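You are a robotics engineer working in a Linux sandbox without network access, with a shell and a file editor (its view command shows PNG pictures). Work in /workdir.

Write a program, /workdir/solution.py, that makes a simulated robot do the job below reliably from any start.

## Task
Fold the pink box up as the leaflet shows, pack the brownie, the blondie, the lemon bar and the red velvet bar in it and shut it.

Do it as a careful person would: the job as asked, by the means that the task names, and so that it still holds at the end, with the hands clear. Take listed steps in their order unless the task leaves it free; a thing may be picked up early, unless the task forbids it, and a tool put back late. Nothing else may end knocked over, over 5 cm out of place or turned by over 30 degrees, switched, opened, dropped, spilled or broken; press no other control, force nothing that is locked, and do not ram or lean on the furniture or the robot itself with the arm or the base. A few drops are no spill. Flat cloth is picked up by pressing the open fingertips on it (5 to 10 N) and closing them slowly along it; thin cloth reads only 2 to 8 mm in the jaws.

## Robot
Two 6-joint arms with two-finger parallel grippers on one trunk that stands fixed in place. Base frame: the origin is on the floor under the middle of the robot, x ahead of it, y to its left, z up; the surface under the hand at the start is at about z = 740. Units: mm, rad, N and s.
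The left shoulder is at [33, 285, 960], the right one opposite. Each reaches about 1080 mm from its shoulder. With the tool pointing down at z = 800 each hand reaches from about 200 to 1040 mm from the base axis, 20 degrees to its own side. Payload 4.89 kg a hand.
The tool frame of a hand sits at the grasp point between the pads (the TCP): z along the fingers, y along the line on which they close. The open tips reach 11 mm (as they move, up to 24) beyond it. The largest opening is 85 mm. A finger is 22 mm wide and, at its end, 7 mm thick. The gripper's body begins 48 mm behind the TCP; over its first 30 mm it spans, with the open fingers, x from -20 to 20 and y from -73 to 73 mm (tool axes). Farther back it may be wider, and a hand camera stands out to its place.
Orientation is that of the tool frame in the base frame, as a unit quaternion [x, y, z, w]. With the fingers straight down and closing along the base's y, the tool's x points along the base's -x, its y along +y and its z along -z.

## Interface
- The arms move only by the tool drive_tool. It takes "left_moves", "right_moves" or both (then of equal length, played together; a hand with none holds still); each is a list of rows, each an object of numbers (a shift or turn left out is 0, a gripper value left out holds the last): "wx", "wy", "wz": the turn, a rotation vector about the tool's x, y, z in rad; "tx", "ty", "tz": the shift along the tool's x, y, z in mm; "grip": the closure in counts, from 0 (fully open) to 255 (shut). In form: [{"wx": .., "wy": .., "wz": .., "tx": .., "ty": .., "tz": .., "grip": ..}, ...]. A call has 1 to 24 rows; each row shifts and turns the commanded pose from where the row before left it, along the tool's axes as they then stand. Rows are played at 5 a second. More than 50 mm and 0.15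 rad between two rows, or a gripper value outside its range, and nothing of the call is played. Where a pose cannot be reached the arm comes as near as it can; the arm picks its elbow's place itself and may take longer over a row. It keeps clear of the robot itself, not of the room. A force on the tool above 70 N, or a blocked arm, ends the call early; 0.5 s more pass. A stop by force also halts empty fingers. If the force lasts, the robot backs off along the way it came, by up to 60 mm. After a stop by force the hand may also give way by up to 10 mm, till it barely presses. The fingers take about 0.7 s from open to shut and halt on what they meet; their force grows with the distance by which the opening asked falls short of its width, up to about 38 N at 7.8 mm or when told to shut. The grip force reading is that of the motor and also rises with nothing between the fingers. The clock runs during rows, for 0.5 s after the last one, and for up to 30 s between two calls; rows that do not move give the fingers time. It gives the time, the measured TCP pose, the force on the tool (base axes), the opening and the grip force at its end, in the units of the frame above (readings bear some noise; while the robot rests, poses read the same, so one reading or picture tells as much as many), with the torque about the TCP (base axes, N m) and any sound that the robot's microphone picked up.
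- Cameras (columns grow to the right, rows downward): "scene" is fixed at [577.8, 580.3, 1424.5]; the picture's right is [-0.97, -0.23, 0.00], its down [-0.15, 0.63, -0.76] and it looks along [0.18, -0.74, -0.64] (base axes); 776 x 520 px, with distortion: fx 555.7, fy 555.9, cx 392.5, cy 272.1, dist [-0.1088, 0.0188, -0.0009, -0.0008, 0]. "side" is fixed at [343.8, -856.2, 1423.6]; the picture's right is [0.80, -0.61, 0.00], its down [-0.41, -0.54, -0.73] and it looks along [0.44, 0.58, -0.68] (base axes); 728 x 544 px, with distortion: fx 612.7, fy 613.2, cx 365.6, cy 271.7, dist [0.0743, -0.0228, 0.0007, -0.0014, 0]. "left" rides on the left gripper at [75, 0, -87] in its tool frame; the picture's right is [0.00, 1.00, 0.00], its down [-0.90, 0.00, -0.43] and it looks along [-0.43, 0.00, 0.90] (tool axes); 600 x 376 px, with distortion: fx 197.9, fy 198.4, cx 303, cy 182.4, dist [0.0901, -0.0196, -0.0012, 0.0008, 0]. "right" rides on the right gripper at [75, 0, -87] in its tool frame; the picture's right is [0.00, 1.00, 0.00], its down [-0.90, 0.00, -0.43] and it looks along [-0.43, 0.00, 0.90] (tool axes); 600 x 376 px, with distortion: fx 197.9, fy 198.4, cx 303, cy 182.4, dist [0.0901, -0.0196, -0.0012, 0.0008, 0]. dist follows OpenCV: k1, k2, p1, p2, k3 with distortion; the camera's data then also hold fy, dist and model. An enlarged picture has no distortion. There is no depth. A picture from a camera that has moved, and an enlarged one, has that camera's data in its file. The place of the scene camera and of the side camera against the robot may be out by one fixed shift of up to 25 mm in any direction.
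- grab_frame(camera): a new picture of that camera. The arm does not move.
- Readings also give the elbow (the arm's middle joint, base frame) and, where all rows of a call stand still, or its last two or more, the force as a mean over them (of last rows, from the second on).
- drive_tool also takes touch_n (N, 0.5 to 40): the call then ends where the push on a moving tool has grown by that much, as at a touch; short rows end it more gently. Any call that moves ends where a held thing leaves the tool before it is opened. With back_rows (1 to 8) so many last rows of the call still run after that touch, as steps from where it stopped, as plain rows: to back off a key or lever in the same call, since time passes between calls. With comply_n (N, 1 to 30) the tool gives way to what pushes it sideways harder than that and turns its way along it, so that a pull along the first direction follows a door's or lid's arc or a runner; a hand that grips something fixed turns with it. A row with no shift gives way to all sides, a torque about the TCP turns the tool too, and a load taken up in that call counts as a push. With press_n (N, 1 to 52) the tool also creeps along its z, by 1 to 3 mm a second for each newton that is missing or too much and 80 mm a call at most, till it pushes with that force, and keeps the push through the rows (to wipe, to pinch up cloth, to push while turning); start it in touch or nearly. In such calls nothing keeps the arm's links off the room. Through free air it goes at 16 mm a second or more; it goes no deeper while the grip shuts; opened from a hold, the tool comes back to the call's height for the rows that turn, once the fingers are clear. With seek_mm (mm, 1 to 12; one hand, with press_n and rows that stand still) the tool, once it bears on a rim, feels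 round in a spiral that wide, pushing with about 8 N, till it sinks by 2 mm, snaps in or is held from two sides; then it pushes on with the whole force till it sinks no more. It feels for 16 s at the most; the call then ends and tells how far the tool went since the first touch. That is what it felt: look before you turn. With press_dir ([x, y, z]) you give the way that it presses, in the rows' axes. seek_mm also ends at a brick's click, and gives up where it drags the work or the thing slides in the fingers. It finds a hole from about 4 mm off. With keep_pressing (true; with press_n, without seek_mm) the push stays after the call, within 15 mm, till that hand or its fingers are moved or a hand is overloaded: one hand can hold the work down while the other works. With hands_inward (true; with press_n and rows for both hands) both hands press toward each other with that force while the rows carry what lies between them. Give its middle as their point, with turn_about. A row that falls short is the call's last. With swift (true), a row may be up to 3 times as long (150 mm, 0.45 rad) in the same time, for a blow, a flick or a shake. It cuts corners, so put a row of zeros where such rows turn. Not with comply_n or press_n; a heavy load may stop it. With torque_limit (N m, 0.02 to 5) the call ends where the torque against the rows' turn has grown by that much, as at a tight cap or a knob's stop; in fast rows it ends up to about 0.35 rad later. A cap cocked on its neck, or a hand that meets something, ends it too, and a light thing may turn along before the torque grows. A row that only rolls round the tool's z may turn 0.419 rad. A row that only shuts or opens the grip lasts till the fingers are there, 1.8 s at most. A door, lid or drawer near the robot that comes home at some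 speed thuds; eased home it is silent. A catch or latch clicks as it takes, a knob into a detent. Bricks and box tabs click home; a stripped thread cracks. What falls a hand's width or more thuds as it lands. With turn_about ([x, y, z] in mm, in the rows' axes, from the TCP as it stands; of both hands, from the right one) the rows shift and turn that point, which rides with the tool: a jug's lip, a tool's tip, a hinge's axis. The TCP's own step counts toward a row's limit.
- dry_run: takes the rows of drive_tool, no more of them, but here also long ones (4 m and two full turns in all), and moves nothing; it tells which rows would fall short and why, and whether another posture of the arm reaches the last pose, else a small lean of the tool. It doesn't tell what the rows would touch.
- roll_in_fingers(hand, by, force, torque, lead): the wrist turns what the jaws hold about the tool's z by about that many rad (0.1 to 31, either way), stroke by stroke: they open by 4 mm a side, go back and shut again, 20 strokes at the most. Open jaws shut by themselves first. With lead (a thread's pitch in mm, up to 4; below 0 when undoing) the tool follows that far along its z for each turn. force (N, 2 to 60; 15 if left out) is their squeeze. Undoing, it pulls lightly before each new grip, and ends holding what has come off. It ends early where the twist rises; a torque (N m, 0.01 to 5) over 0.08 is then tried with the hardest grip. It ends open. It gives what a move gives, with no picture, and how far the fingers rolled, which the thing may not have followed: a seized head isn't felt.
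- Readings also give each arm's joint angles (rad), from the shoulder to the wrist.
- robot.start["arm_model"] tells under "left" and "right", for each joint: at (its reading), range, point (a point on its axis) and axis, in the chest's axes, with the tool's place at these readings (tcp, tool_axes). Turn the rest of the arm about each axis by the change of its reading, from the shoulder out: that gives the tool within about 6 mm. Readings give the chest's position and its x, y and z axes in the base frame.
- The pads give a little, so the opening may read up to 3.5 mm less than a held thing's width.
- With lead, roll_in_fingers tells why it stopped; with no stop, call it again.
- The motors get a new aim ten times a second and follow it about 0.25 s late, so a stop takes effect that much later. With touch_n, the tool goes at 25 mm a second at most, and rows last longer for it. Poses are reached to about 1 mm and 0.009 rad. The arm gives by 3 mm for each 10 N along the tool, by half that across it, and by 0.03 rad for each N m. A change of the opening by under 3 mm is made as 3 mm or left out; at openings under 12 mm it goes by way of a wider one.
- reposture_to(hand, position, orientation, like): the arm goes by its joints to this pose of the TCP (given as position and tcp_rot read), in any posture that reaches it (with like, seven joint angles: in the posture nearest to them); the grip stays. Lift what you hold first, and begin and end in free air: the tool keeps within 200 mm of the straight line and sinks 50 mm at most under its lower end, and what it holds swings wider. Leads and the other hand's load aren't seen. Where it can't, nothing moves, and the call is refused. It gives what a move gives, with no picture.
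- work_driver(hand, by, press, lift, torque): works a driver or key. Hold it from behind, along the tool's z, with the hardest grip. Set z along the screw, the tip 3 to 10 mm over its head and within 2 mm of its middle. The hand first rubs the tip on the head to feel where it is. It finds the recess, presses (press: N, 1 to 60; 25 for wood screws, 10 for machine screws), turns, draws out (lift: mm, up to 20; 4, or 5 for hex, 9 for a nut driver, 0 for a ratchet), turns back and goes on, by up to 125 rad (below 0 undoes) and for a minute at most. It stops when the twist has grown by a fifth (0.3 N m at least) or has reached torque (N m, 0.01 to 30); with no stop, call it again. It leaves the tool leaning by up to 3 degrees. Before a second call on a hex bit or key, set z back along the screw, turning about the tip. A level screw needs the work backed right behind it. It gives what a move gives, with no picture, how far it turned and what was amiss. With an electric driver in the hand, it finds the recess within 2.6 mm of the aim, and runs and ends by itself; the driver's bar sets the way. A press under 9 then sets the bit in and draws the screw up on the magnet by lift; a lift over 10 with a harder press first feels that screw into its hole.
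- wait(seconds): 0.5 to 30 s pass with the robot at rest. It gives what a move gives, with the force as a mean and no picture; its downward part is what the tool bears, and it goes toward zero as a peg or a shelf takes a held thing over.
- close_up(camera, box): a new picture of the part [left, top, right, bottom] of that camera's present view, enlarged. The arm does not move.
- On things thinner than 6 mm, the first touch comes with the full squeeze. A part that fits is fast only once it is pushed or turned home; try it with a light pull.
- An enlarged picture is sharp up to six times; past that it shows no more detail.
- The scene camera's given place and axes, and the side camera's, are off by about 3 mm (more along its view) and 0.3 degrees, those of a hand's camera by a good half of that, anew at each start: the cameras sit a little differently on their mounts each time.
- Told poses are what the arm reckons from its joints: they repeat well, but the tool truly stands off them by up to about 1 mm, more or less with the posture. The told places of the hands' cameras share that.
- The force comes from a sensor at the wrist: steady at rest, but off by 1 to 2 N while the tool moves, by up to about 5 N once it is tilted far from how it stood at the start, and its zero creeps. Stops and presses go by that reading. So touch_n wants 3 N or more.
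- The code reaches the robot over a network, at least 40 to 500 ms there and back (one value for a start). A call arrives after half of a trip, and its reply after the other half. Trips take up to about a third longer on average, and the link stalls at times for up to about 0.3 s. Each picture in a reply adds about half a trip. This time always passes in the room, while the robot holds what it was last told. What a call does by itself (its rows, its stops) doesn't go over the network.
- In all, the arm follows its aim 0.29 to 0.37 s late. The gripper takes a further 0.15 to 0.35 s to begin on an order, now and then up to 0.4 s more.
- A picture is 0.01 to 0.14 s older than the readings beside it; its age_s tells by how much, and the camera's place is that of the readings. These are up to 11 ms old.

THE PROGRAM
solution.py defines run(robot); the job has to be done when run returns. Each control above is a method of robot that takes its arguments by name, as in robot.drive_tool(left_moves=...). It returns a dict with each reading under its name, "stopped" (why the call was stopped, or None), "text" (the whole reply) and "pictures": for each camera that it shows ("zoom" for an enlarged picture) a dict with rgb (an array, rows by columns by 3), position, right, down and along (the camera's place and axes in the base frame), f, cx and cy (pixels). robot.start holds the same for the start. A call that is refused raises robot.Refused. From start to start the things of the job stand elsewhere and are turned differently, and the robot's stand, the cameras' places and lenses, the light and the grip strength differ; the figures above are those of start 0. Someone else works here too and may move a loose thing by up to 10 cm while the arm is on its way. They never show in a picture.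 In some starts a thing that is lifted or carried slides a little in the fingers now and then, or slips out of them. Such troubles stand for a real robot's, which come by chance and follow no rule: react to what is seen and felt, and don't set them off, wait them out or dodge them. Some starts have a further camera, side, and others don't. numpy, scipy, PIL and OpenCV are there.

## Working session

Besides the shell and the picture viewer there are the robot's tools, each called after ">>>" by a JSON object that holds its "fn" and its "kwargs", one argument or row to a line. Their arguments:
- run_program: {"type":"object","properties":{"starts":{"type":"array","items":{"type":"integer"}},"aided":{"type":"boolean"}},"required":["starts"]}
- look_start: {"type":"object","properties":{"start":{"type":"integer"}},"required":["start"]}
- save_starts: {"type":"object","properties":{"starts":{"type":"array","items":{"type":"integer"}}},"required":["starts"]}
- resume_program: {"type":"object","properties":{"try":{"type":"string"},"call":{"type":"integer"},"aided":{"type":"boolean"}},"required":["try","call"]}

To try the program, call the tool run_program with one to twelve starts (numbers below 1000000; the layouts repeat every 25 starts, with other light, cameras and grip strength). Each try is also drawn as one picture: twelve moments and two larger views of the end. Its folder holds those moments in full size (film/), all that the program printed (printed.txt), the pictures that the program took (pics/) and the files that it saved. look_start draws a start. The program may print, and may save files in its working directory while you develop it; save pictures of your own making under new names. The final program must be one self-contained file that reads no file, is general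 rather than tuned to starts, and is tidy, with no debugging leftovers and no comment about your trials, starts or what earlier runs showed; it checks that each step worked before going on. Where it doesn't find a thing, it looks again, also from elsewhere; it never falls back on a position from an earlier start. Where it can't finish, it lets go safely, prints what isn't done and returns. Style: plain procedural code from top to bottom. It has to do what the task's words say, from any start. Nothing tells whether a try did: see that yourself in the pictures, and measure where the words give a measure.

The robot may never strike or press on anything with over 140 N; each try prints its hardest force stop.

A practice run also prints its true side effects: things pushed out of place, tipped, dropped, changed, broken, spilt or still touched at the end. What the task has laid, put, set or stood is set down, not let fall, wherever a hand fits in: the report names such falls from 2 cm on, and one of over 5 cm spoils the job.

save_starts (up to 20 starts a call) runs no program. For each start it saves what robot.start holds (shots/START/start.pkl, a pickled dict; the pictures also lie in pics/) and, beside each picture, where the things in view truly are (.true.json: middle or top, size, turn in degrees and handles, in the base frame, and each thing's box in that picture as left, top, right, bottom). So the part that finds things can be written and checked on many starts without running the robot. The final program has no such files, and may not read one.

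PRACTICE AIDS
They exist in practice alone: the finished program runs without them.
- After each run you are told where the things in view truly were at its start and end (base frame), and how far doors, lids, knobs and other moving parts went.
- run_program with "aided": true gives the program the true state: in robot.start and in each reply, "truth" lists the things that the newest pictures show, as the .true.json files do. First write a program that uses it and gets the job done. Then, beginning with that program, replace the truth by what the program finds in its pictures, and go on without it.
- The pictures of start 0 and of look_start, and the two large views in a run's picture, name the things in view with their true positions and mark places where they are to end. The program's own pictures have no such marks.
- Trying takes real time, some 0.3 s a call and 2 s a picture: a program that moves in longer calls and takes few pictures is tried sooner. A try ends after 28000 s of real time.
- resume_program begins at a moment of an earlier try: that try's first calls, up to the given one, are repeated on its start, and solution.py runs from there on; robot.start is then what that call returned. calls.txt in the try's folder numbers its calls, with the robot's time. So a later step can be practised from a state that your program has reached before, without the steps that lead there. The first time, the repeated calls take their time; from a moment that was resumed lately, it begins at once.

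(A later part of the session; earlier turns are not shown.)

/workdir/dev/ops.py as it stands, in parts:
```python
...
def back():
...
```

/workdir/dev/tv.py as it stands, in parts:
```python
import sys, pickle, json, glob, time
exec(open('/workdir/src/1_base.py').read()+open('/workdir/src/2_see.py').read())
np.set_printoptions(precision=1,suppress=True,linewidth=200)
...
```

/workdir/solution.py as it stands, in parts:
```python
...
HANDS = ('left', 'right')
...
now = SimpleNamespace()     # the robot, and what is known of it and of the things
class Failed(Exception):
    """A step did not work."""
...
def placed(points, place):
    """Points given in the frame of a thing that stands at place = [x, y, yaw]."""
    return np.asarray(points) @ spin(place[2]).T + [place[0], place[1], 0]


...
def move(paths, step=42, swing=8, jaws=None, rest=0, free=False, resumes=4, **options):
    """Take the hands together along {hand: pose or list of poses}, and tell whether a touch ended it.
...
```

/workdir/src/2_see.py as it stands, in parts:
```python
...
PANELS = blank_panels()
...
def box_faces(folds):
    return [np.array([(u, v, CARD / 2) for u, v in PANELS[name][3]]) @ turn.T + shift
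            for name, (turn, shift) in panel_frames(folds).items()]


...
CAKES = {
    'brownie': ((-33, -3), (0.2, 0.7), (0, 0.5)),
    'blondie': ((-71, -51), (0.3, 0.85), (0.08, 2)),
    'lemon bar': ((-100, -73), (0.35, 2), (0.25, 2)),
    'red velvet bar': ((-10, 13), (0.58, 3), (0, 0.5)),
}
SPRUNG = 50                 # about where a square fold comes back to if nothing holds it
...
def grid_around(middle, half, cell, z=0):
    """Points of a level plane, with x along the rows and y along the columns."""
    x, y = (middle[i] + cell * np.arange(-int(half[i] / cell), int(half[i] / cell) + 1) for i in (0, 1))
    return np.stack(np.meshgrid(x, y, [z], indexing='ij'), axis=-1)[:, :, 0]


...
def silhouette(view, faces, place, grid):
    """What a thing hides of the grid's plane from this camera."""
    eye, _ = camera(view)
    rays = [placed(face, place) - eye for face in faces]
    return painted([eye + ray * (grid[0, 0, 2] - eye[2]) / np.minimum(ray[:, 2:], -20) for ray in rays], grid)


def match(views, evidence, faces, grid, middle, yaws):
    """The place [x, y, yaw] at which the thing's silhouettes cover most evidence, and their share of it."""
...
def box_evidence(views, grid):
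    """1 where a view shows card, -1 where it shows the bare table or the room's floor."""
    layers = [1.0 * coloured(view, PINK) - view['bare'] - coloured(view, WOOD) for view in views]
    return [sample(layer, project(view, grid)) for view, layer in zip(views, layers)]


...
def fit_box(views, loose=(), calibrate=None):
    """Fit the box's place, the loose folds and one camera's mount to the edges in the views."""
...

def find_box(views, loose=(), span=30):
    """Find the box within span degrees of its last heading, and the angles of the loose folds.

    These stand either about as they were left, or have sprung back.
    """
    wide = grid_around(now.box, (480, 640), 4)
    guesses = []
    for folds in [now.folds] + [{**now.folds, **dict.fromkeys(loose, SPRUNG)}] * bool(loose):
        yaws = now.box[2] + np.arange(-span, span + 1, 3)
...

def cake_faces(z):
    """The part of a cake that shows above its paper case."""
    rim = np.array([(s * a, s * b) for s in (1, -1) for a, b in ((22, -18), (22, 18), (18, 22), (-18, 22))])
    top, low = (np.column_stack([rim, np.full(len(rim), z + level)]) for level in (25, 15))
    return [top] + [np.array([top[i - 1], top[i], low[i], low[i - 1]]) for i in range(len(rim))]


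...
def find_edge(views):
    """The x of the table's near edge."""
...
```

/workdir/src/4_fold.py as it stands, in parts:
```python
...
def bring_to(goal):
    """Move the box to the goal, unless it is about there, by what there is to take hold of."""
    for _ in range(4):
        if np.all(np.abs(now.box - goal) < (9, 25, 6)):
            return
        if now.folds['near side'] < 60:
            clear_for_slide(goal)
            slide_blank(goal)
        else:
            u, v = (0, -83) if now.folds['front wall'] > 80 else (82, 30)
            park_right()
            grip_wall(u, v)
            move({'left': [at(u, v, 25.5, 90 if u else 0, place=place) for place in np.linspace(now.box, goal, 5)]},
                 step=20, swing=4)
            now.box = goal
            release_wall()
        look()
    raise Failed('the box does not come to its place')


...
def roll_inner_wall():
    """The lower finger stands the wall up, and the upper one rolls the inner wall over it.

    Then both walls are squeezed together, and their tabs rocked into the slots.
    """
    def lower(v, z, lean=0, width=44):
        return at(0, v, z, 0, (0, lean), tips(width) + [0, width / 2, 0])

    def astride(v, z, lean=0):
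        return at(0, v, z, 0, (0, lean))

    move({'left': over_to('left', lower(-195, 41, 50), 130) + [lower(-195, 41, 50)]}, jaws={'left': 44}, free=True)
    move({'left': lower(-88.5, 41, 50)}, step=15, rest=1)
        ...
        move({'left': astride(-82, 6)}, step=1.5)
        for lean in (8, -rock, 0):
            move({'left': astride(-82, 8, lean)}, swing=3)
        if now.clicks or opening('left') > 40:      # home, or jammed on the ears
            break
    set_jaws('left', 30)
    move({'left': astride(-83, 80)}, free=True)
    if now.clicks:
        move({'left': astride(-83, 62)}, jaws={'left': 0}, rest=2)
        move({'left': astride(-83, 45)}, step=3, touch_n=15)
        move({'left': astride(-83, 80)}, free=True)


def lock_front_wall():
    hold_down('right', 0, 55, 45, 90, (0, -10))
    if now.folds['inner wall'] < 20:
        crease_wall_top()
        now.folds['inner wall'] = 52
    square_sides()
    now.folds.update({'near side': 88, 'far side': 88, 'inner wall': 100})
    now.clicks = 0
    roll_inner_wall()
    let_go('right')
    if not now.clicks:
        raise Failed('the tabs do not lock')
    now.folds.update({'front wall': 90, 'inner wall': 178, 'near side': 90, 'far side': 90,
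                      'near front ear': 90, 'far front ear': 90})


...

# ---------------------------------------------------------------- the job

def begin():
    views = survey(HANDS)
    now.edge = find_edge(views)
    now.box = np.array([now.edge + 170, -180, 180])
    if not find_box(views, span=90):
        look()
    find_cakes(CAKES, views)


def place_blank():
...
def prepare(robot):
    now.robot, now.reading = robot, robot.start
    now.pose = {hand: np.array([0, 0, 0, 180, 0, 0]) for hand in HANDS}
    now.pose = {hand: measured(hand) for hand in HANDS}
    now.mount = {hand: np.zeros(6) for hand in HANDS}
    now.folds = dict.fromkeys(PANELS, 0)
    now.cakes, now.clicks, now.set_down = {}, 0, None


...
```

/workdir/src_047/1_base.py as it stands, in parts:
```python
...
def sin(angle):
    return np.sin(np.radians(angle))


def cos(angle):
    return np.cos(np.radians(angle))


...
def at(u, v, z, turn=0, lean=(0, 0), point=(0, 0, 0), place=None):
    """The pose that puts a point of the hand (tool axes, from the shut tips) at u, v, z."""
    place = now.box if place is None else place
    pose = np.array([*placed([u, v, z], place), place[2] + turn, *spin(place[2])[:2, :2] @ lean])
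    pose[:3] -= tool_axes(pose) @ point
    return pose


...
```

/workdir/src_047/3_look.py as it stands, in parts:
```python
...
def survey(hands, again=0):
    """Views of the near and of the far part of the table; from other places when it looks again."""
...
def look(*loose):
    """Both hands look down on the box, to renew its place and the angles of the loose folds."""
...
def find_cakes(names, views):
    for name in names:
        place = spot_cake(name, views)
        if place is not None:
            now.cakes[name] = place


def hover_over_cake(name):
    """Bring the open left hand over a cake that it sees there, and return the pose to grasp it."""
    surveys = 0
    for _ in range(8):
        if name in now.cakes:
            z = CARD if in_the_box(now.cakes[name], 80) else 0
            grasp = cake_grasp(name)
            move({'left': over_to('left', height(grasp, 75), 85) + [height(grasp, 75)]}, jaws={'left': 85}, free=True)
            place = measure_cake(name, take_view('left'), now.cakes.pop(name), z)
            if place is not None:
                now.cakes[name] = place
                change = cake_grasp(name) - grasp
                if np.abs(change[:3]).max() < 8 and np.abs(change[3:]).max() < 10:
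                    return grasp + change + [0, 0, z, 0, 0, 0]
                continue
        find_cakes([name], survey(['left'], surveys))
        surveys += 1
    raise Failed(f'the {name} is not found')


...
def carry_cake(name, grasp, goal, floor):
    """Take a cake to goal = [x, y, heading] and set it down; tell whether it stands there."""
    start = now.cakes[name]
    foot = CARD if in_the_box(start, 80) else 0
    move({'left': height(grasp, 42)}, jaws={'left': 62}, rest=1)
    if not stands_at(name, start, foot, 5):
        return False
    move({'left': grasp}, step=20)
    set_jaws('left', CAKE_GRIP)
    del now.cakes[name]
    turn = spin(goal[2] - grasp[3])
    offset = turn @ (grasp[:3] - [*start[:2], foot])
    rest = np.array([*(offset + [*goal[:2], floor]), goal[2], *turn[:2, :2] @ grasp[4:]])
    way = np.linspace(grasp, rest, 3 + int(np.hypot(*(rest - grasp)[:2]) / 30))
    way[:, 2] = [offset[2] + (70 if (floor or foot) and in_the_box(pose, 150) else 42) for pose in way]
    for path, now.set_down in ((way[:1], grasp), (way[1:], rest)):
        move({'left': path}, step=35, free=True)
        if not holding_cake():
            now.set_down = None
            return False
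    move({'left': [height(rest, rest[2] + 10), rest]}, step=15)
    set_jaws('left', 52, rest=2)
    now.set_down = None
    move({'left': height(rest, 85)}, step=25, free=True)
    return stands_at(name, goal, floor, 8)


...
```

>>> {"fn": "resume_program", "kwargs": {
  "try": "043_start3",
  "call": 139,
  "aided": true
}}

```text
start 3: the program ran to its end; ended at 347 s after 59 calls; force stops 0; side effects: none; picture: runs/051_start3/film.png
truly, at the start (base frame, mm): pink box middle [758.0, -264.0, 741.0], turned 146.0 degrees; brownie middle [831.0, 154.0, 753.0], turned 76.0 degrees; pink box inside top [757.0, -265.0, 743.0], turned 146.0 degrees; blondie middle [832.0, 33.0, 753.0], turned -9.0 degrees; lemon bar middle [664.0, 27.0, 753.0], turned -37.0 degrees; red velvet bar middle [897.0, 231.0, 753.0], turned 75.0 degrees; teal stop peg middle [750.0, 395.0, 761.0], turned 180.0 degrees; peg block middle [750.0, 395.0, 747.0], turned -90.0 degrees; letter t tile middle [715.0, 465.0, 752.0], turned -102.0 degrees; letter a tile middle [785.0, 465.0, 752.0], turned -70.0 degrees; pink box back wall middle [696.0, -357.0, 741.0], turned to -0.0 degrees (shut 90.0, open 0.0); letter y tile middle [855.0, 465.0, 752.0], turned -74.0 degrees; pink box lid middle [637.0, -447.0, 741.0], turned to 0.0 degrees (shut 90.0, open 0.0); pink box left back ear middle [785.0, -416.0, 741.0], turned to 0.0 degrees (shut 90.0, open 0.0); pink box left lid wing middle [716.0, -503.0, 741.0], turned to 0.0 degrees (shut 90.0, open 0.0); pink box right back ear middle [607.0, -298.0, 741.0], turned to 0.0 degrees (shut 90.0, open 0.0)
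truly, at the end (base frame, mm): pink box middle [653.0, -202.0, 741.0], turned -180.0 degrees; brownie middle [831.0, 154.0, 753.0], turned 76.0 degrees; pink box inside top [653.0, -203.0, 743.0], turned -180.0 degrees; blondie middle [763.0, 91.0, 753.0], turned -8.0 degrees; lemon bar middle [680.0, 118.0, 753.0], turned -30.0 degrees; red velvet bar middle [897.0, 231.0, 753.0], turned 75.0 degrees; pink box wall top middle [653.0, -118.0, 792.0], turned to 93.0 degrees (shut 90.0, open 0.0); pink box left front ear middle [705.0, -118.0, 767.0], turned to 89.6 degrees (shut 90.0, open 0.0); pink box front wall middle [653.0, -115.0, 767.0], turned to 89.5 degrees (shut 90.0, open 0.0); pink box inner wall middle [653.0, -122.0, 767.0], turned to 86.2 degrees (shut 90.0, open 0.0); pink box left back ear middle [707.0, -287.0, 767.0], turned to 85.6 degrees (shut 90.0, open 0.0); pink box right front ear middle [601.0, -119.0, 767.0], turned to 89.6 degrees (shut 90.0, open 0.0); pink box left side middle [735.0, -201.0, 767.0], turned to 89.7 degrees (shut 90.0, open 0.0); pink box right back ear middle [600.0, -290.0, 767.0], turned to 80.7 degrees (shut 90.0, open 0.0); pink box back wall middle [654.0, -314.0, 742.0], turned to 0.4 degrees (shut 90.0, open 0.0); pink box right side middle [572.0, -202.0, 767.0], turned to 90.1 degrees (shut 90.0, open 0.0)
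truly, parts that move: pink box back wall turns from 90 (shut) to 0 (open) degrees: -0 at the start, -0 to 0.6 on the way, 0.4 at the end; pink box lid turns from 90 (shut) to 0 (open) degrees: 0 at the start, -0.5 to 0 on the way, -0.5 at the end; pink box left back ear turns from 90 (shut) to 0 (open) degrees: 0 at the start, 0 to 85.7 on the way, 85.6 at the end; pink box left lid wing turns from 90 (shut) to 0 (open) degrees: 0 at the start, 0 to 0 on the way, 0 at the end; pink box right back ear turns from 90 (shut) to 0 (open) degrees: 0 at the start, 0 to 80.7 on the way, 80.7 at the end; pink box inner wall turns from 90 (shut) to 0 (open) degrees: -0 at the start, -1 to 109.6 on the way, 86.2 at the end; pink box wall top turns from 90 (shut) to 0 (open) degrees: 0.5 at the start, -0.3 to 98.4 on the way, 93 at the end; pink box left front ear turns from 90 (shut) to 0 (open) degrees: 81.3 at the start, 81.3 to 96.6 on the way, 89.6 at the end
=7@139   [172] roll_inner_wall:963 heard: click, click
15 [  0.4 -82.8  80.5] F[0 0 0] h 89.5 83.1 96.1 None 2
in 25 [ -1.2 -81.   53.6] F[0 1 2] h 89.4 92.3 86.9 stopped in row 9 (left hand): the force on the tool changed by as much as was asked; the commanded pose now lies on the row's line, as far along as the tool got 2
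off 25 [  1.1 -82.8  78.9] F[0 1 0] h 89.5 92.3 86.9 None 2
in 32 [ -0.8 -81.5  53.5] F[0 1 3] h 89.4 92.2 87.0 stopped in row 10 (left hand): the force on the tool changed by as much as was asked; the commanded pose now lies on the row's line, as far along as the tool got 2
off 32 [  0.8 -82.4  78.7] F[0 0 0] h 89.4 92.2 87.0 None 2
in 40 [ -0.6 -80.4  52.7] F[ 9 -3 39] h 90.5 93.8 86.4 None 2
off 40 [ -0.1 -81.6  80.2] F[0 1 0] h 89.5 93.0 86.2 None 2
The box is folded, packed and shut.
end 198 347.1
```

```bash
cd /workdir && python3 - <<'E'
import glob,re
for f in sorted(glob.glob('runs/04[237]_start*/trace.txt')):
    L=open(f).read().split('\n'); held=[];empty=[]
    for l in L:
        m=re.search(r'w(\d+\.\d)/(\d+\.\d)',l)
        if not m: continue
        w,g=float(m[1]),float(m[2])
        if 'carry_cake' in l and 41<w<45: held.append(g)
        elif w>50 and ('carry_cake' in l or 'hover' in l or 'survey' in l): empty.append(g)
    if held: print(f.split('/')[1], 'held', ' '.join(f'{g:.1f}' for g in held), '| empty max',max(empty), 'n',len(empty))
E
```

```text
042_start5 held 1.9 1.9 1.7 1.9 0.0 0.3 0.5 0.9 2.1 2.6 1.6 1.9 2.1 2.6 1.6 1.1 1.4 1.6 1.6 1.4 1.4 1.2 0.7 0.6 | empty max 0.2 n 43
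043_start0 held 1.7 1.8 1.6 0.9 | empty max 0.2 n 8
043_start1 held 1.2 1.6 1.6 0.9 1.2 1.3 0.8 1.6 1.0 0.7 0.8 1.4 2.1 1.7 1.9 1.6 0.9 1.0 0.7 1.2 1.0 1.7 1.3 1.5 | empty max 0.2 n 40
043_start13 held 0.1 0.1 1.0 0.4 1.1 1.5 1.3 0.6 0.5 0.9 0.7 0.9 1.1 1.3 1.3 1.0 1.4 0.6 0.4 1.1 0.6 1.4 1.0 | empty max 0.2 n 39
043_start3 held 1.2 1.1 1.4 1.2 0.7 1.1 1.0 1.3 | empty max 0.2 n 16
047_start0 held 1.7 1.8 1.6 1.5 1.1 1.0 0.8 1.4 1.3 1.2 1.4 1.3 0.4 1.2 0.8 1.0 1.1 1.2 1.4 1.4 | empty max 0.1 n 31
047_start12 held 2.0 1.2 1.7 1.3 1.7 1.4 1.5 1.4 0.5 0.6 1.2 0.7 1.3 1.2 0.7 1.2 1.7 1.1 1.2 0.6 0.9 0.9 2.0 2.0 1.6 1.5 | empty max 0.2 n 38
047_start14 held 1.3 1.6 1.7 1.3 1.0 0.8 0.8 0.7 1.3 1.3 0.6 1.5 1.4 0.6 0.4 0.5 0.9 0.9 0.6 0.7 1.1 0.0 1.3 0.6 1.4 1.0 0.8 1.2 0.5 1.2 | empty max 0.2 n 56
047_start28 held 1.4 1.1 0.5 1.4 1.4 1.4 1.5 1.3 0.9 1.2 0.9 1.1 1.0 0.9 0.5 1.0 1.0 0.7 1.0 0.9 1.1 0.6 0.4 1.5 0.8 | empty max 0.2 n 38
047_start4 held 1.5 1.6 1.7 1.5 0.6 1.0 0.5 1.4 1.5 2.5 2.0 2.2 2.1 1.1 1.3 0.9 1.2 1.7 1.2 1.6 2.1 1.2 0.8 0.8 1.0 | empty max 0.2 n 44
047_start6 held 0.6 1.0 0.4 1.1 1.0 1.7 0.6 1.1 1.3 1.4 0.1 1.7 1.1 1.0 0.7 1.0 1.5 0.8 2.6 2.4 0.9 0.9 0.6 | empty max 0.2 n 38
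047_start7 held 1.8 2.3 2.0 1.6 2.2 0.9 0.7 1.0 1.0 0.9 0.8 0.8 1.4 0.7 0.9 1.3 | empty max 0.2 n 31
047_start9 held 1.7 0.8 1.5 1.5 1.3 1.2 1.1 1.8 1.3 1.6 1.5 0.7 1.4 1.1 1.0 0.5 1.1 2.2 0.8 0.9 1.1 1.0 0.6 1.9 1.0 | empty max 0.2 n 38
```

```bash
cd /workdir && python3 - <<'E'
p='/workdir/src/2_see.py'; s=open(p).read()
a=s.index('def find_box('); b=s.index('def cake_faces(')
new='''def box_guesses(views, loose, span):
    """Rough places of the box, with the loose folds as they were left and as they would spring back."""
    grid = grid_around(now.box, (480, 640), 4)
    evidence = box_evidence(views, grid)
    yaws = now.box[2] + np.arange(-span, span + 1, 3)
    sprung = {**now.folds, **dict.fromkeys(loose, SPRUNG)}
    guesses = []
    for folds in (now.folds, sprung) if loose else (now.folds,):
        place, share = match(views, evidence, box_faces(folds), grid, now.box, yaws)
        moved = np.hypot(*(place - now.box)[:2]) > 14 or abs(place[2] - now.box[2]) > 5
        if share > 0.2:
            guesses.append((place if moved else now.box, folds))
    return guesses


def find_box(views, loose=(), span=30):
    """Find the box within span degrees of its last heading, and the angles of the loose folds."""
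    guesses = box_guesses(views, loose, span)
    if not guesses:
        return False
    grid = grid_around(placed([0, 70, 0], guesses[0][0]), (300, 420), 2)
    evidence = box_evidence(views, grid)

    def cover(place, folds, layers=evidence):
        faces = box_faces(folds)
        return sum((silhouette(view, faces, place, grid) * layer).sum() for view, layer in zip(views, layers))

    def refolded(place, folds):
        for name in loose:
            folds = max(({**folds, name: angle} for angle in range(0, 97, 4)),
                        key=lambda tried: cover(place, tried) - 0.3 * abs(tried[name] - now.folds[name]))
        return place, folds

    for _ in range(2):
        now.box, now.folds = max((refolded(*guess) for guess in guesses), key=lambda guess: cover(*guess))
        if not fit_box(views, loose):
            return False
        guesses = [(now.box, now.folds)]
    return cover(now.box, now.folds) > 0.8 * cover(now.box, now.folds, np.abs(evidence))


'''
open(p,'w').write(s[:a]+new+s[b:])

p='/workdir/src/3_look.py'; s=open(p).read()
s=s.replace("""    for _ in range(4):
        if now.reading['left_grip_force'] > 0.45:""","""    for _ in range(8):
        if now.reading['left_grip_force'] > 0.25:""")
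s=s.replace("""    for path, now.set_down in ((way[:1], grasp), (way[1:], rest)):
        move({'left': path}, step=35, free=True)
""","""    for path, below in ((way[:1], grasp), (way[1:], rest)):
        now.set_down = below
        move({'left': path}, step=35, free=True)
""")
open(p,'w').write(s)

p='/workdir/src/4_fold.py'; s=open(p).read()
s=s.replace("""        move({'left': astride(-83, 62)}, jaws={'left': 0}, rest=2)
        move({'left': astride(-83, 45)}, step=3, touch_n=15)
        move({'left': astride(-83, 80)}, free=True)
""","""        move({'left': astride(-82, 62)}, jaws={'left': 0}, rest=2)
        move({'left': astride(-82, 35)}, step=3, touch_n=25)
        move({'left': astride(-82, 80)}, free=True)
""")
s=s.replace("""    Then both walls are squeezed together, and their tabs rocked into the slots.
""","""    Then both walls are squeezed together, the tabs rocked into the slots, and the top pressed home.
""")
s=s.replace("""    now.folds.update({'near side': 88, 'far side': 88, 'inner wall': 100})
    now.clicks = 0
""","""    now.folds.update({'near side': 88, 'far side': 88, 'inner wall': 100})
    if now.folds['front wall'] < 80:
        now.clicks = 0
""")
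s=s.replace("""def begin():
    views = survey(HANDS)
    now.edge = find_edge(views)
    now.box = np.array([now.edge + 170, -180, 180])
    if not find_box(views, span=90):
        look()
    find_cakes(CAKES, views)
""","""def begin():
    for again in range(3):
        views = survey(HANDS, again)
        now.edge, now.box = find_edge(views), SEARCH_MIDDLE
        if find_box(views, span=90):
            find_cakes(CAKES, views)
            return
    raise Failed('the blank is not found')
""")
s=s.replace("""# ---------------------------------------------------------------- the job

""","""# ---------------------------------------------------------------- the job

SEARCH_MIDDLE = np.array([780.0, -150, 180])    # the search covers the table round this place


""")
s=s.replace("""    now.folds = dict.fromkeys(PANELS, 0)
""","""    now.box, now.folds = SEARCH_MIDDLE, dict.fromkeys(PANELS, 0)
""")
open(p,'w').write(s)
E
python3 fake.py 0 5 | grep -v "cam', 'cam"; python3 b.py -f; awk 'length>120' solution.py; python3 -m pyflakes solution.py 2>&1 | head; python3 b.py
```

```text
== start 0
   aside lemon bar [757.  56.  82.] -> [687. 116. 174.] heading 90.0 lean 0.0
The box is folded, packed and shut.
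   time 632 calls 290 [[694, -200, 180], [729, -92, 180]]
== start 5
   aside brownie [885.  22. 174.] -> [885. 156. 182.] heading 180.0 lean 6.0
   aside blondie [1021.   19.   85.] -> [897. 136. 179.] heading 175.0 lean 39.0
   aside lemon bar [961. 244.  96.] -> [905. 164. 180.] heading 186.0 lean 6.0
The box is folded, packed and shut.
   time 689 calls 317 [[744.0, -143.0, 180.0], [779.0, -26.0, 180.0]]
        return at(0, -86.5 - 51 * cos(wall) - beyond * cos(wall + bend), 1.4 + 51 * sin(wall) + beyond * sin(wall + bend),
python3.13: No module named pyflakes
```

```bash
cd /workdir && python3 - <<'E'
p='/workdir/src/4_fold.py'; s=open(p).read()
s=s.replace("""        return at(0, -86.5 - 51 * cos(wall) - beyond * cos(wall + bend), 1.4 + 51 * sin(wall) + beyond * sin(wall + bend),
                  0, (0, 90 - wall - bend))
""","""        return at(0, -86.5 - 51 * cos(wall) - beyond * cos(wall + bend),
                  1.4 + 51 * sin(wall) + beyond * sin(wall + bend), 0, (0, 90 - wall - bend))
""")
open(p,'w').write(s)
E
python3 b.py && cp -r src src_052
```

```text
(no output)
```

>>> {"fn": "run_program", "kwargs": {
  "starts": [101,202,305,408,510,611,713,800,903,1004],
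  "aided": true
}}

```text
start 101: the program ran to its end; ended at 703 s after 356 calls; force stops 0; side effects: none; picture: runs/052_start101/film.png
truly, at the start (base frame, mm): pink box middle [787.0, -133.0, 741.0], turned -148.0 degrees; brownie middle [860.0, 176.0, 753.0], turned 178.0 degrees; pink box inside top [788.0, -135.0, 743.0], turned -148.0 degrees; blondie middle [899.0, 62.0, 753.0], turned -111.0 degrees; lemon bar middle [771.0, 133.0, 753.0], turned 49.0 degrees; red velvet bar middle [986.0, 122.0, 753.0], turned 104.0 degrees; pink box right side middle [696.0, -189.0, 741.0], turned to -0.0 degrees (shut 90.0, open 0.0); pink box right front ear middle [637.0, -93.0, 741.0], turned to -0.0 degrees (shut 90.0, open 0.0); pink box right back ear middle [754.0, -284.0, 741.0], turned to 0.0 degrees (shut 90.0, open 0.0); pink box front wall middle [729.0, -37.0, 741.0], turned to -0.0 degrees (shut 90.0, open 0.0); pink box wall top middle [713.0, -13.0, 741.0], turned to -0.0 degrees (shut 90.0, open 0.0); pink box back wall middle [846.0, -229.0, 741.0], turned to -0.0 degrees (shut 90.0, open 0.0); teal stop peg middle [800.0, 395.0, 761.0], turned 180.0 degrees; pink box inner wall middle [699.0, 11.0, 741.0], turned to -0.0 degrees (shut 90.0, open 0.0); peg block middle [800.0, 395.0, 747.0], turned -90.0 degrees; letter t tile middle [765.0, 465.0, 752.0], turned -102.0 degrees
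truly, at the end (base frame, mm): pink box middle [731.0, -78.0, 741.0], turned -180.0 degrees; pink box inside top [731.0, -80.0, 743.0], turned -180.0 degrees; blondie middle [749.0, -125.0, 756.0], turned 180.0 degrees; red velvet bar middle [714.0, -40.0, 756.0], turned 90.0 degrees; pink box wall top middle [731.0, 5.0, 793.0], turned to 88.2 degrees (shut 90.0, open 0.0); pink box left front ear middle [783.0, 5.0, 767.0], turned to 89.6 degrees (shut 90.0, open 0.0); pink box front wall middle [731.0, 8.0, 767.0], turned to 89.4 degrees (shut 90.0, open 0.0); pink box lid flap middle [731.0, -3.0, 769.0], turned to 86.5 degrees (shut 90.0, open 0.0); pink box inner wall middle [731.0, 1.0, 768.0], turned to 91.0 degrees (shut 90.0, open 0.0); pink box right front ear middle [678.0, 5.0, 767.0], turned to 89.6 degrees (shut 90.0, open 0.0); pink box lid middle [731.0, -86.0, 791.0], turned to 93.2 degrees (shut 90.0, open 0.0); pink box left lid wing middle [806.0, -82.0, 772.0], turned to 95.6 degrees (shut 90.0, open 0.0); pink box left side middle [813.0, -78.0, 767.0], turned to 89.4 degrees (shut 90.0, open 0.0); pink box left back ear middle [784.0, -162.0, 767.0], turned to 89.7 degrees (shut 90.0, open 0.0); pink box right lid wing middle [656.0, -83.0, 772.0], turned to 95.7 degrees (shut 90.0, open 0.0); pink box back wall middle [731.0, -166.0, 767.0], turned to 87.6 degrees (shut 90.0, open 0.0)
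truly, parts that move: pink box right side turns from 90 (shut) to 0 (open) degrees: -0 at the start, -1.8 to 160.9 on the way, 89.6 at the end; pink box right front ear turns from 90 (shut) to 0 (open) degrees: -0 at the start, -78 to 159.5 on the way, 89.6 at the end; pink box right back ear turns from 90 (shut) to 0 (open) degrees: 0 at the start, -77.9 to 164.3 on the way, 90.3 at the end; pink box front wall turns from 90 (shut) to 0 (open) degrees: -0 at the start, -0.2 to 91.9 on the way, 89.4 at the end; pink box wall top turns from 90 (shut) to 0 (open) degrees: -0 at the start, -0 to 98.2 on the way, 88.2 at the end; pink box back wall turns from 90 (shut) to 0 (open) degrees: -0 at the start, -1.2 to 90.6 on the way, 87.6 at the end; pink box inner wall turns from 90 (shut) to 0 (open) degrees: -0 at the start, -0 to 109.1 on the way, 91 at the end; pink box left front ear turns from 90 (shut) to 0 (open) degrees: -0 at the start, -74.8 to 160.4 on the way, 89.6 at the end
=0@0 =1@6 <24> aside blondie [898.5  58.    0. ] -> [924.5 256.2 172.3]
=2@51 =3@68 =4@87 =5@100 =6@113 =7@123   [151] roll_inner_wall:971 heard: click, click
=8@161 =9@194 =10@214 =11@237 =12@260 =13@275 =14@288 <303> lemon bar z3 true [691.0, -100.0, 756.0]  e[ 3.   0.6 -0.8]
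=15@303 <326> aside red velvet bar [985. 122.  14.] -> [903.5 155.8 193.4]
=16@338 <356> e[ 0.  -0.1  0.2] lid:92 back wall:87 flap:61 | eFB=90 back=88 lid=93 flap=86
The box is folded, packed and shut.
end 356 702.4

start 202: the program ran to its end; ended at 720 s after 358 calls; force stops 0; side effects: none; picture: runs/052_start202/film.png
truly, at the start (base frame, mm): pink box middle [870.0, -260.0, 741.0], turned 160.0 degrees; brownie middle [898.0, 61.0, 753.0], turned -51.0 degrees; pink box inside top [870.0, -262.0, 743.0], turned 160.0 degrees; blondie middle [649.0, 154.0, 753.0], turned -57.0 degrees; lemon bar middle [815.0, 106.0, 753.0], turned 143.0 degrees; red velvet bar middle [693.0, -129.0, 753.0], turned 46.0 degrees; pink box right back ear middle [731.0, -327.0, 741.0], turned to 0.0 degrees (shut 90.0, open 0.0); pink box right side middle [770.0, -223.0, 741.0], turned to -0.0 degrees (shut 90.0, open 0.0); pink box right lid wing middle [702.0, -435.0, 741.0], turned to 0.0 degrees (shut 90.0, open 0.0); pink box back wall middle [831.0, -365.0, 741.0], turned to -0.0 degrees (shut 90.0, open 0.0); pink box lid middle [794.0, -466.0, 741.0], turned to 0.0 degrees (shut 90.0, open 0.0); teal stop peg middle [750.0, 345.0, 761.0], turned 180.0 degrees; pink box right front ear middle [809.0, -117.0, 741.0], turned to -0.0 degrees (shut 90.0, open 0.0); peg block middle [750.0, 345.0, 747.0], turned -90.0 degrees; letter t tile middle [715.0, 415.0, 752.0], turned -102.0 degrees; pink box lid flap middle [758.0, -562.0, 741.0], turned to 0.0 degrees (shut 90.0, open 0.0)
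truly, at the end (base frame, mm): pink box middle [682.0, -75.0, 741.0], turned -179.0 degrees; brownie middle [728.0, -56.0, 756.0], turned -1.0 degrees; pink box inside top [682.0, -77.0, 743.0], turned -179.0 degrees; blondie middle [701.0, -120.0, 756.0], turned -89.0 degrees; lemon bar middle [642.0, -93.0, 756.0], turned -179.0 degrees; red velvet bar middle [666.0, -33.0, 756.0], turned 1.0 degrees; pink box wall top middle [681.0, 8.0, 793.0], turned to 90.0 degrees (shut 90.0, open 0.0); pink box left front ear middle [733.0, 9.0, 767.0], turned to 89.6 degrees (shut 90.0, open 0.0); pink box front wall middle [681.0, 12.0, 767.0], turned to 89.4 degrees (shut 90.0, open 0.0); pink box inner wall middle [681.0, 5.0, 767.0], turned to 89.2 degrees (shut 90.0, open 0.0); pink box lid flap middle [681.0, 0.0, 767.0], turned to 85.8 degrees (shut 90.0, open 0.0); pink box right front ear middle [629.0, 8.0, 767.0], turned to 89.6 degrees (shut 90.0, open 0.0); pink box lid middle [682.0, -82.0, 790.0], turned to 94.0 degrees (shut 90.0, open 0.0); pink box left lid wing middle [757.0, -78.0, 770.0], turned to 95.9 degrees (shut 90.0, open 0.0); pink box left side middle [764.0, -74.0, 767.0], turned to 89.6 degrees (shut 90.0, open 0.0); pink box left back ear middle [736.0, -158.0, 767.0], turned to 89.5 degrees (shut 90.0, open 0.0)
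truly, parts that move: pink box right back ear turns from 90 (shut) to 0 (open) degrees: 0 at the start, -76.9 to 165.5 on the way, 92.8 at the end; pink box right side turns from 90 (shut) to 0 (open) degrees: -0 at the start, -0.4 to 160.6 on the way, 89.8 at the end; pink box right lid wing turns from 90 (shut) to 0 (open) degrees: 0 at the start, 0 to 172 on the way, 96 at the end; pink box back wall turns from 90 (shut) to 0 (open) degrees: -0 at the start, -0.9 to 90.6 on the way, 87.7 at the end; pink box lid turns from 90 (shut) to 0 (open) degrees: 0 at the start, -1.4 to 94 on the way, 94 at the end; pink box right front ear turns from 90 (shut) to 0 (open) degrees: -0 at the start, -77 to 160.1 on the way, 89.6 at the end; pink box lid flap turns from 90 (shut) to 0 (open) degrees: 0 at the start, 0 to 115.4 on the way, 85.8 at the end; pink box front wall turns from 90 (shut) to 0 (open) degrees: -0 at the start, -0.3 to 93.2 on the way, 89.4 at the end
=0@0 =1@6 <12> red velvet bar z0 true [693.0, -129.0, 753.0]  e[ 0.8  3.8 -1. ]
<25> aside red velvet bar [ 690.5 -126.     0. ] -> [717.2  92.5 152.3]
=2@52 =3@69 =4@88 =5@101 =6@114 =7@124   [152] roll_inner_wall:971 heard: click, click
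=8@162 =9@195 =10@216 =11@239 =12@262 <285> aside brownie [897.2  62.3  39. ] -> [901.  152.5 133.5]
=13@297 =14@312 =15@327 =16@340 <358> e[-1.2 -0.5  0. ] lid:91 back wall:88 flap:73 | eFB=90 back=88 lid=94 flap=86
The box is folded, packed and shut.
end 358 719.3

start 305: the program ran to its end; ended at 1004 s after 553 calls; force stops 0; side effects: none; picture: runs/052_start305/film.png
truly, at the start (base frame, mm): pink box middle [807.0, -234.0, 741.0], turned 174.0 degrees; brownie middle [885.0, 22.0, 753.0], turned 174.0 degrees; pink box inside top [807.0, -235.0, 743.0], turned 174.0 degrees; blondie middle [1021.0, 19.0, 753.0], turned 85.0 degrees; lemon bar middle [961.0, 244.0, 753.0], turned 96.0 degrees; red velvet bar middle [789.0, 222.0, 753.0], turned -119.0 degrees; pink box right side middle [700.0, -223.0, 741.0], turned to -0.0 degrees (shut 90.0, open 0.0); pink box right back ear middle [689.0, -334.0, 741.0], turned to 0.0 degrees (shut 90.0, open 0.0); pink box right front ear middle [712.0, -111.0, 741.0], turned to -0.0 degrees (shut 90.0, open 0.0); pink box right lid wing middle [688.0, -445.0, 741.0], turned to 0.0 degrees (shut 90.0, open 0.0); pink box back wall middle [795.0, -345.0, 741.0], turned to -0.0 degrees (shut 90.0, open 0.0); pink box front wall middle [818.0, -122.0, 741.0], turned to -0.0 degrees (shut 90.0, open 0.0); pink box lid middle [785.0, -452.0, 741.0], turned to 0.0 degrees (shut 90.0, open 0.0); pink box wall top middle [821.0, -93.0, 741.0], turned to -0.0 degrees (shut 90.0, open 0.0); pink box inner wall middle [824.0, -65.0, 741.0], turned to -0.0 degrees (shut 90.0, open 0.0); pink box left side middle [913.0, -244.0, 741.0], turned to 0.0 degrees (shut 90.0, open 0.0)
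truly, at the end (base frame, mm): pink box middle [784.0, -16.0, 741.0], turned -179.0 degrees; brownie middle [829.0, 2.0, 756.0], turned -91.0 degrees; pink box inside top [784.0, -17.0, 743.0], turned -179.0 degrees; blondie middle [802.0, -62.0, 756.0], turned 91.0 degrees; lemon bar middle [742.0, -36.0, 756.0], turned -179.0 degrees; red velvet bar middle [767.0, 24.0, 756.0], turned -179.0 degrees; pink box wall top middle [783.0, 68.0, 793.0], turned to 88.9 degrees (shut 90.0, open 0.0); pink box left front ear middle [835.0, 68.0, 767.0], turned to 89.6 degrees (shut 90.0, open 0.0); pink box front wall middle [783.0, 71.0, 767.0], turned to 89.4 degrees (shut 90.0, open 0.0); pink box inner wall middle [783.0, 64.0, 767.0], turned to 90.3 degrees (shut 90.0, open 0.0); pink box lid flap middle [783.0, 59.0, 768.0], turned to 86.3 degrees (shut 90.0, open 0.0); pink box right front ear middle [730.0, 67.0, 767.0], turned to 89.6 degrees (shut 90.0, open 0.0); pink box lid middle [784.0, -23.0, 791.0], turned to 93.4 degrees (shut 90.0, open 0.0); pink box left lid wing middle [859.0, -19.0, 771.0], turned to 95.3 degrees (shut 90.0, open 0.0); pink box left side middle [865.0, -15.0, 767.0], turned to 90.0 degrees (shut 90.0, open 0.0); pink box left back ear middle [838.0, -98.0, 767.0], turned to 89.5 degrees (shut 90.0, open 0.0)
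truly, parts that move: pink box right side turns from 90 (shut) to 0 (open) degrees: -0 at the start, -2 to 160.6 on the way, 90.1 at the end; pink box right back ear turns from 90 (shut) to 0 (open) degrees: 0 at the start, -76.7 to 165.5 on the way, 90.8 at the end; pink box right front ear turns from 90 (shut) to 0 (open) degrees: -0 at the start, -76.8 to 160.2 on the way, 89.6 at the end; pink box right lid wing turns from 90 (shut) to 0 (open) degrees: 0 at the start, 0 to 172 on the way, 95.5 at the end; pink box back wall turns from 90 (shut) to 0 (open) degrees: -0 at the start, -0.6 to 90.6 on the way, 87.6 at the end; pink box front wall turns from 90 (shut) to 0 (open) degrees: -0 at the start, -0 to 92.5 on the way, 89.4 at the end; pink box lid turns from 90 (shut) to 0 (open) degrees: 0 at the start, -1.3 to 93.4 on the way, 93.4 at the end; pink box wall top turns from 90 (shut) to 0 (open) degrees: -0 at the start, -0 to 98.3 on the way, 88.9 at the end
=0@0 =1@6 <22> aside brownie [881.5  16.    0. ] -> [885.  155.5 181.1]
=2@49 =3@66 =4@84 =5@97 =6@110 =7@120   [153] roll_inner_wall:971 heard: click, click
=8@163 =9@196 =10@216 =11@239 =12@262 <275> brownie z3 true [827.0, -1.0, 756.0]  e[ 3.   0.2 -0.2]
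=13@275 <279> blondie z0 true [1021.0, 19.0, 753.0]  eNone
<287> blondie z0 true [1021.0, 19.0, 753.0]  eNone
<295> blondie z0 true [1021.0, 19.0, 753.0]  eNone
<303> blondie z0 true [1021.0, 19.0, 753.0]  eNone
<330> blondie z0 true [902.0, 148.0, 753.0]  eNone
<330> aside blondie [1020.5   18.5   -4. ] -> [901.5 148.    0.7]
=14@342 <353> lemon bar z0 true [961.0, 244.0, 753.0]  eNone
<353> aside lemon bar [960.5 243.8   4. ] -> [960.5 243.5   6. ]
<372> aside lemon bar [960.7 243.7   5. ] -> [889.  191.8 179.7]
<376> lemon bar z0 true [889.0, 192.0, 753.0]  eNone
<380> lemon bar z0 true [889.0, 192.0, 753.0]  eNone
<384> lemon bar z0 true [889.0, 192.0, 753.0]  eNone
<388> lemon bar z0 true [889.0, 192.0, 753.0]  eNone
<388> WITHDRAW the lemon bar is not in its place
<406> lemon bar z0 true [889.0, 192.0, 753.0]  eNone
<422> WITHDRAW the lemon bar is not found
<440> lemon bar z0 true [889.0, 192.0, 753.0]  eNone
<456> lemon bar z0 true [889.0, 192.0, 753.0]  eNone
<460> lemon bar z0 true [889.0, 192.0, 753.0]  eNone
<476> lemon bar z0 true [889.0, 192.0, 753.0]  eNone
<480> lemon bar z0 true [889.0, 192.0, 753.0]  eNone
=15@498 =16@535 <553> e[-1.7  0.3 -0.2] lid:92 back wall:87 flap:73 | eFB=90 back=88 lid=93 flap=86
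The box is folded, packed and shut.
end 553 1003.5

start 408: the program ran to its end; ended at 771 s after 393 calls; force stops 0; side effects: none; picture: runs/052_start408/film.png
truly, at the start (base frame, mm): pink box middle [775.0, -105.0, 741.0], turned -149.0 degrees; brownie middle [1023.0, 76.0, 753.0], turned 34.0 degrees; pink box inside top [776.0, -107.0, 743.0], turned -149.0 degrees; blondie middle [917.0, 130.0, 753.0], turned 48.0 degrees; lemon bar middle [780.0, 163.0, 753.0], turned -47.0 degrees; red velvet bar middle [1007.0, -16.0, 753.0], turned 124.0 degrees; teal stop peg middle [800.0, 345.0, 761.0], turned 180.0 degrees; peg block middle [800.0, 345.0, 747.0], turned -90.0 degrees; letter t tile middle [765.0, 415.0, 752.0], turned -102.0 degrees; pink box inner wall middle [688.0, 40.0, 741.0], turned to -0.0 degrees (shut 90.0, open 0.0); pink box wall top middle [703.0, 16.0, 741.0], turned to -0.0 degrees (shut 90.0, open 0.0); letter a tile middle [835.0, 415.0, 752.0], turned -70.0 degrees; pink box left front ear middle [810.0, 46.0, 741.0], turned to -0.0 degrees (shut 90.0, open 0.0); pink box front wall middle [718.0, -9.0, 741.0], turned to -0.0 degrees (shut 90.0, open 0.0); pink box right side middle [683.0, -160.0, 741.0], turned to -0.0 degrees (shut 90.0, open 0.0); pink box right back ear middle [741.0, -256.0, 741.0], turned to 0.0 degrees (shut 90.0, open 0.0)
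truly, at the end (base frame, mm): pink box middle [730.0, -80.0, 741.0], turned -179.0 degrees; brownie middle [1023.0, 76.0, 753.0], turned 34.0 degrees; pink box inside top [730.0, -81.0, 743.0], turned -179.0 degrees; blondie middle [917.0, 130.0, 753.0], turned 48.0 degrees; lemon bar middle [780.0, 163.0, 753.0], turned -47.0 degrees; red velvet bar middle [1007.0, -16.0, 753.0], turned 124.0 degrees; pink box wall top middle [729.0, 4.0, 793.0], turned to 87.9 degrees (shut 90.0, open 0.0); pink box left front ear middle [782.0, 4.0, 767.0], turned to 89.6 degrees (shut 90.0, open 0.0); pink box inner wall middle [729.0, 0.0, 768.0], turned to 91.3 degrees (shut 90.0, open 0.0); pink box front wall middle [729.0, 7.0, 767.0], turned to 89.4 degrees (shut 90.0, open 0.0); pink box lid flap middle [733.0, -366.0, 847.0], turned to 58.0 degrees (shut 90.0, open 0.0); pink box left lid wing middle [807.0, -282.0, 814.0], turned to 95.6 degrees (shut 90.0, open 0.0); pink box left side middle [812.0, -79.0, 767.0], turned to 89.1 degrees (shut 90.0, open 0.0); pink box right front ear middle [677.0, 3.0, 767.0], turned to 89.6 degrees (shut 90.0, open 0.0); pink box lid middle [732.0, -288.0, 794.0], turned to -0.8 degrees (shut 90.0, open 0.0); pink box right lid wing middle [657.0, -284.0, 814.0], turned to 95.7 degrees (shut 90.0, open 0.0)
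truly, parts that move: pink box inner wall turns from 90 (shut) to 0 (open) degrees: -0 at the start, -0.7 to 108.4 on the way, 91.3 at the end; pink box wall top turns from 90 (shut) to 0 (open) degrees: -0 at the start, -0 to 99.4 on the way, 87.9 at the end; pink box left front ear turns from 90 (shut) to 0 (open) degrees: -0 at the start, -74.1 to 160 on the way, 89.6 at the end; pink box front wall turns from 90 (shut) to 0 (open) degrees: -0 at the start, -0.1 to 92.4 on the way, 89.4 at the end; pink box right side turns from 90 (shut) to 0 (open) degrees: -0 at the start, -2.1 to 160.7 on the way, 89.5 at the end; pink box right back ear turns from 90 (shut) to 0 (open) degrees: 0 at the start, -77.3 to 164.5 on the way, 91.7 at the end; pink box right lid wing turns from 90 (shut) to 0 (open) degrees: 0 at the start, 0 to 172 on the way, 95.7 at the end; pink box back wall turns from 90 (shut) to 0 (open) degrees: -0 at the start, -0.9 to 86.3 on the way, 24 at the end
=0@0 <6> e[ 0.3 -3.  -0.8]  | 
<6> spot brownie [1014.5   62.     0. ] true [1023.   76.    0.]
=1@6 =2@33 =3@50 =4@70 =5@83 =6@96 =7@106   [136] roll_inner_wall:971 heard: click, click
=8@146 =9@179 =10@199 =11@222 =12@245 <250> brownie z0 true [1023.0, 76.0, 753.0]  eNone
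<258> brownie z0 true [1023.0, 76.0, 753.0]  eNone
<266> brownie z0 true [1023.0, 76.0, 753.0]  eNone
<274> brownie z0 true [1023.0, 76.0, 753.0]  eNone
<278> WITHDRAW the brownie is not found
<287> brownie z0 true [1023.0, 76.0, 753.0]  eNone
<295> brownie z0 true [1023.0, 76.0, 753.0]  eNone
<303> brownie z0 true [1023.0, 76.0, 753.0]  eNone
<311> brownie z0 true [1023.0, 76.0, 753.0]  eNone
<315> WITHDRAW the brownie is not found
<324> brownie z0 true [1023.0, 76.0, 753.0]  eNone
<332> brownie z0 true [1023.0, 76.0, 753.0]  eNone
<340> brownie z0 true [1023.0, 76.0, 753.0]  eNone
<348> brownie z0 true [1023.0, 76.0, 753.0]  eNone
<352> WITHDRAW the brownie is not found
<361> brownie z0 true [1023.0, 76.0, 753.0]  eNone
<369> brownie z0 true [1023.0, 76.0, 753.0]  eNone
<377> brownie z0 true [1023.0, 76.0, 753.0]  eNone
<385> brownie z0 true [1023.0, 76.0, 753.0]  eNone
<389> WITHDRAW the brownie is not found
Stopped, as the brownie is not found. Not done: pack the brownie; pack the blondie; pack the lemon bar; pack the red velvet bar; shut the lid
end 393 771.1

start 510: the program ran to its end; ended at 686 s after 346 calls; force stops 0; side effects: none; picture: runs/052_start510/film.png
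truly, at the start (base frame, mm): pink box middle [884.0, -235.0, 741.0], turned 164.0 degrees; brownie middle [820.0, -2.0, 753.0], turned 165.0 degrees; pink box inside top [884.0, -236.0, 743.0], turned 164.0 degrees; blondie middle [863.0, 138.0, 753.0], turned 142.0 degrees; lemon bar middle [761.0, 258.0, 753.0], turned 106.0 degrees; red velvet bar middle [681.0, 114.0, 753.0], turned 174.0 degrees; pink box right back ear middle [750.0, -312.0, 741.0], turned to 0.0 degrees (shut 90.0, open 0.0); pink box right lid wing middle [728.0, -421.0, 741.0], turned to 0.0 degrees (shut 90.0, open 0.0); pink box right side middle [781.0, -204.0, 741.0], turned to -0.0 degrees (shut 90.0, open 0.0); pink box back wall middle [852.0, -342.0, 741.0], turned to -0.0 degrees (shut 90.0, open 0.0); pink box lid middle [822.0, -445.0, 741.0], turned to 0.0 degrees (shut 90.0, open 0.0); teal stop peg middle [750.0, 345.0, 761.0], turned 180.0 degrees; pink box lid flap middle [793.0, -543.0, 741.0], turned to 0.0 degrees (shut 90.0, open 0.0); peg block middle [750.0, 345.0, 747.0], turned -90.0 degrees; pink box right front ear middle [814.0, -96.0, 741.0], turned to -0.0 degrees (shut 90.0, open 0.0); pink box left lid wing middle [914.0, -476.0, 741.0], turned to 0.0 degrees (shut 90.0, open 0.0)
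truly, at the end (base frame, mm): pink box middle [680.0, -76.0, 741.0], turned 180.0 degrees; brownie middle [726.0, -57.0, 756.0], turned 179.0 degrees; pink box inside top [680.0, -77.0, 743.0], turned 180.0 degrees; blondie middle [699.0, -121.0, 756.0], turned 90.0 degrees; lemon bar middle [639.0, -92.0, 756.0], turned -180.0 degrees; red velvet bar middle [664.0, -34.0, 756.0], turned 90.0 degrees; pink box wall top middle [681.0, 8.0, 793.0], turned to 88.6 degrees (shut 90.0, open 0.0); pink box left front ear middle [733.0, 8.0, 767.0], turned to 89.6 degrees (shut 90.0, open 0.0); pink box front wall middle [681.0, 11.0, 767.0], turned to 89.4 degrees (shut 90.0, open 0.0); pink box inner wall middle [681.0, 4.0, 768.0], turned to 90.6 degrees (shut 90.0, open 0.0); pink box lid flap middle [681.0, -1.0, 769.0], turned to 86.3 degrees (shut 90.0, open 0.0); pink box right front ear middle [628.0, 8.0, 767.0], turned to 89.6 degrees (shut 90.0, open 0.0); pink box lid middle [680.0, -83.0, 791.0], turned to 93.4 degrees (shut 90.0, open 0.0); pink box left lid wing middle [756.0, -80.0, 771.0], turned to 95.6 degrees (shut 90.0, open 0.0); pink box left side middle [762.0, -76.0, 767.0], turned to 89.5 degrees (shut 90.0, open 0.0); pink box left back ear middle [734.0, -159.0, 767.0], turned to 89.4 degrees (shut 90.0, open 0.0)
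truly, parts that move: pink box right back ear turns from 90 (shut) to 0 (open) degrees: 0 at the start, -76.7 to 163.2 on the way, 92.2 at the end; pink box right lid wing turns from 90 (shut) to 0 (open) degrees: 0 at the start, 0 to 172 on the way, 95.7 at the end; pink box right side turns from 90 (shut) to 0 (open) degrees: -0 at the start, -1.3 to 160.6 on the way, 89.9 at the end; pink box back wall turns from 90 (shut) to 0 (open) degrees: -0 at the start, -0.9 to 90.6 on the way, 87.6 at the end; pink box lid turns from 90 (shut) to 0 (open) degrees: 0 at the start, -1.2 to 93.4 on the way, 93.4 at the end; pink box lid flap turns from 90 (shut) to 0 (open) degrees: 0 at the start, 0 to 115.1 on the way, 86.3 at the end; pink box right front ear turns from 90 (shut) to 0 (open) degrees: -0 at the start, -76.8 to 160.2 on the way, 89.6 at the end; pink box left lid wing turns from 90 (shut) to 0 (open) degrees: 0 at the start, 0 to 172 on the way, 95.6 at the end
=0@0 =1@6 <24> aside brownie [817.5  -4.    0. ] -> [787.   92.2 169.8]
=2@51 =3@68 =4@87 =5@100 =6@113 =7@123   [155] roll_inner_wall:971 heard: click, click
=8@165 =9@198 =10@218 =11@241 =12@264 <269> brownie z0 true [806.0, 44.0, 753.0]  eNone
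=13@283 =14@298 =15@313 =16@328 <346> e[ 0.9  0.3 -0.2] lid:94 back wall:86 flap:71 | eFB=89 back=88 lid=93 flap=86
The box is folded, packed and shut.
end 346 686.0

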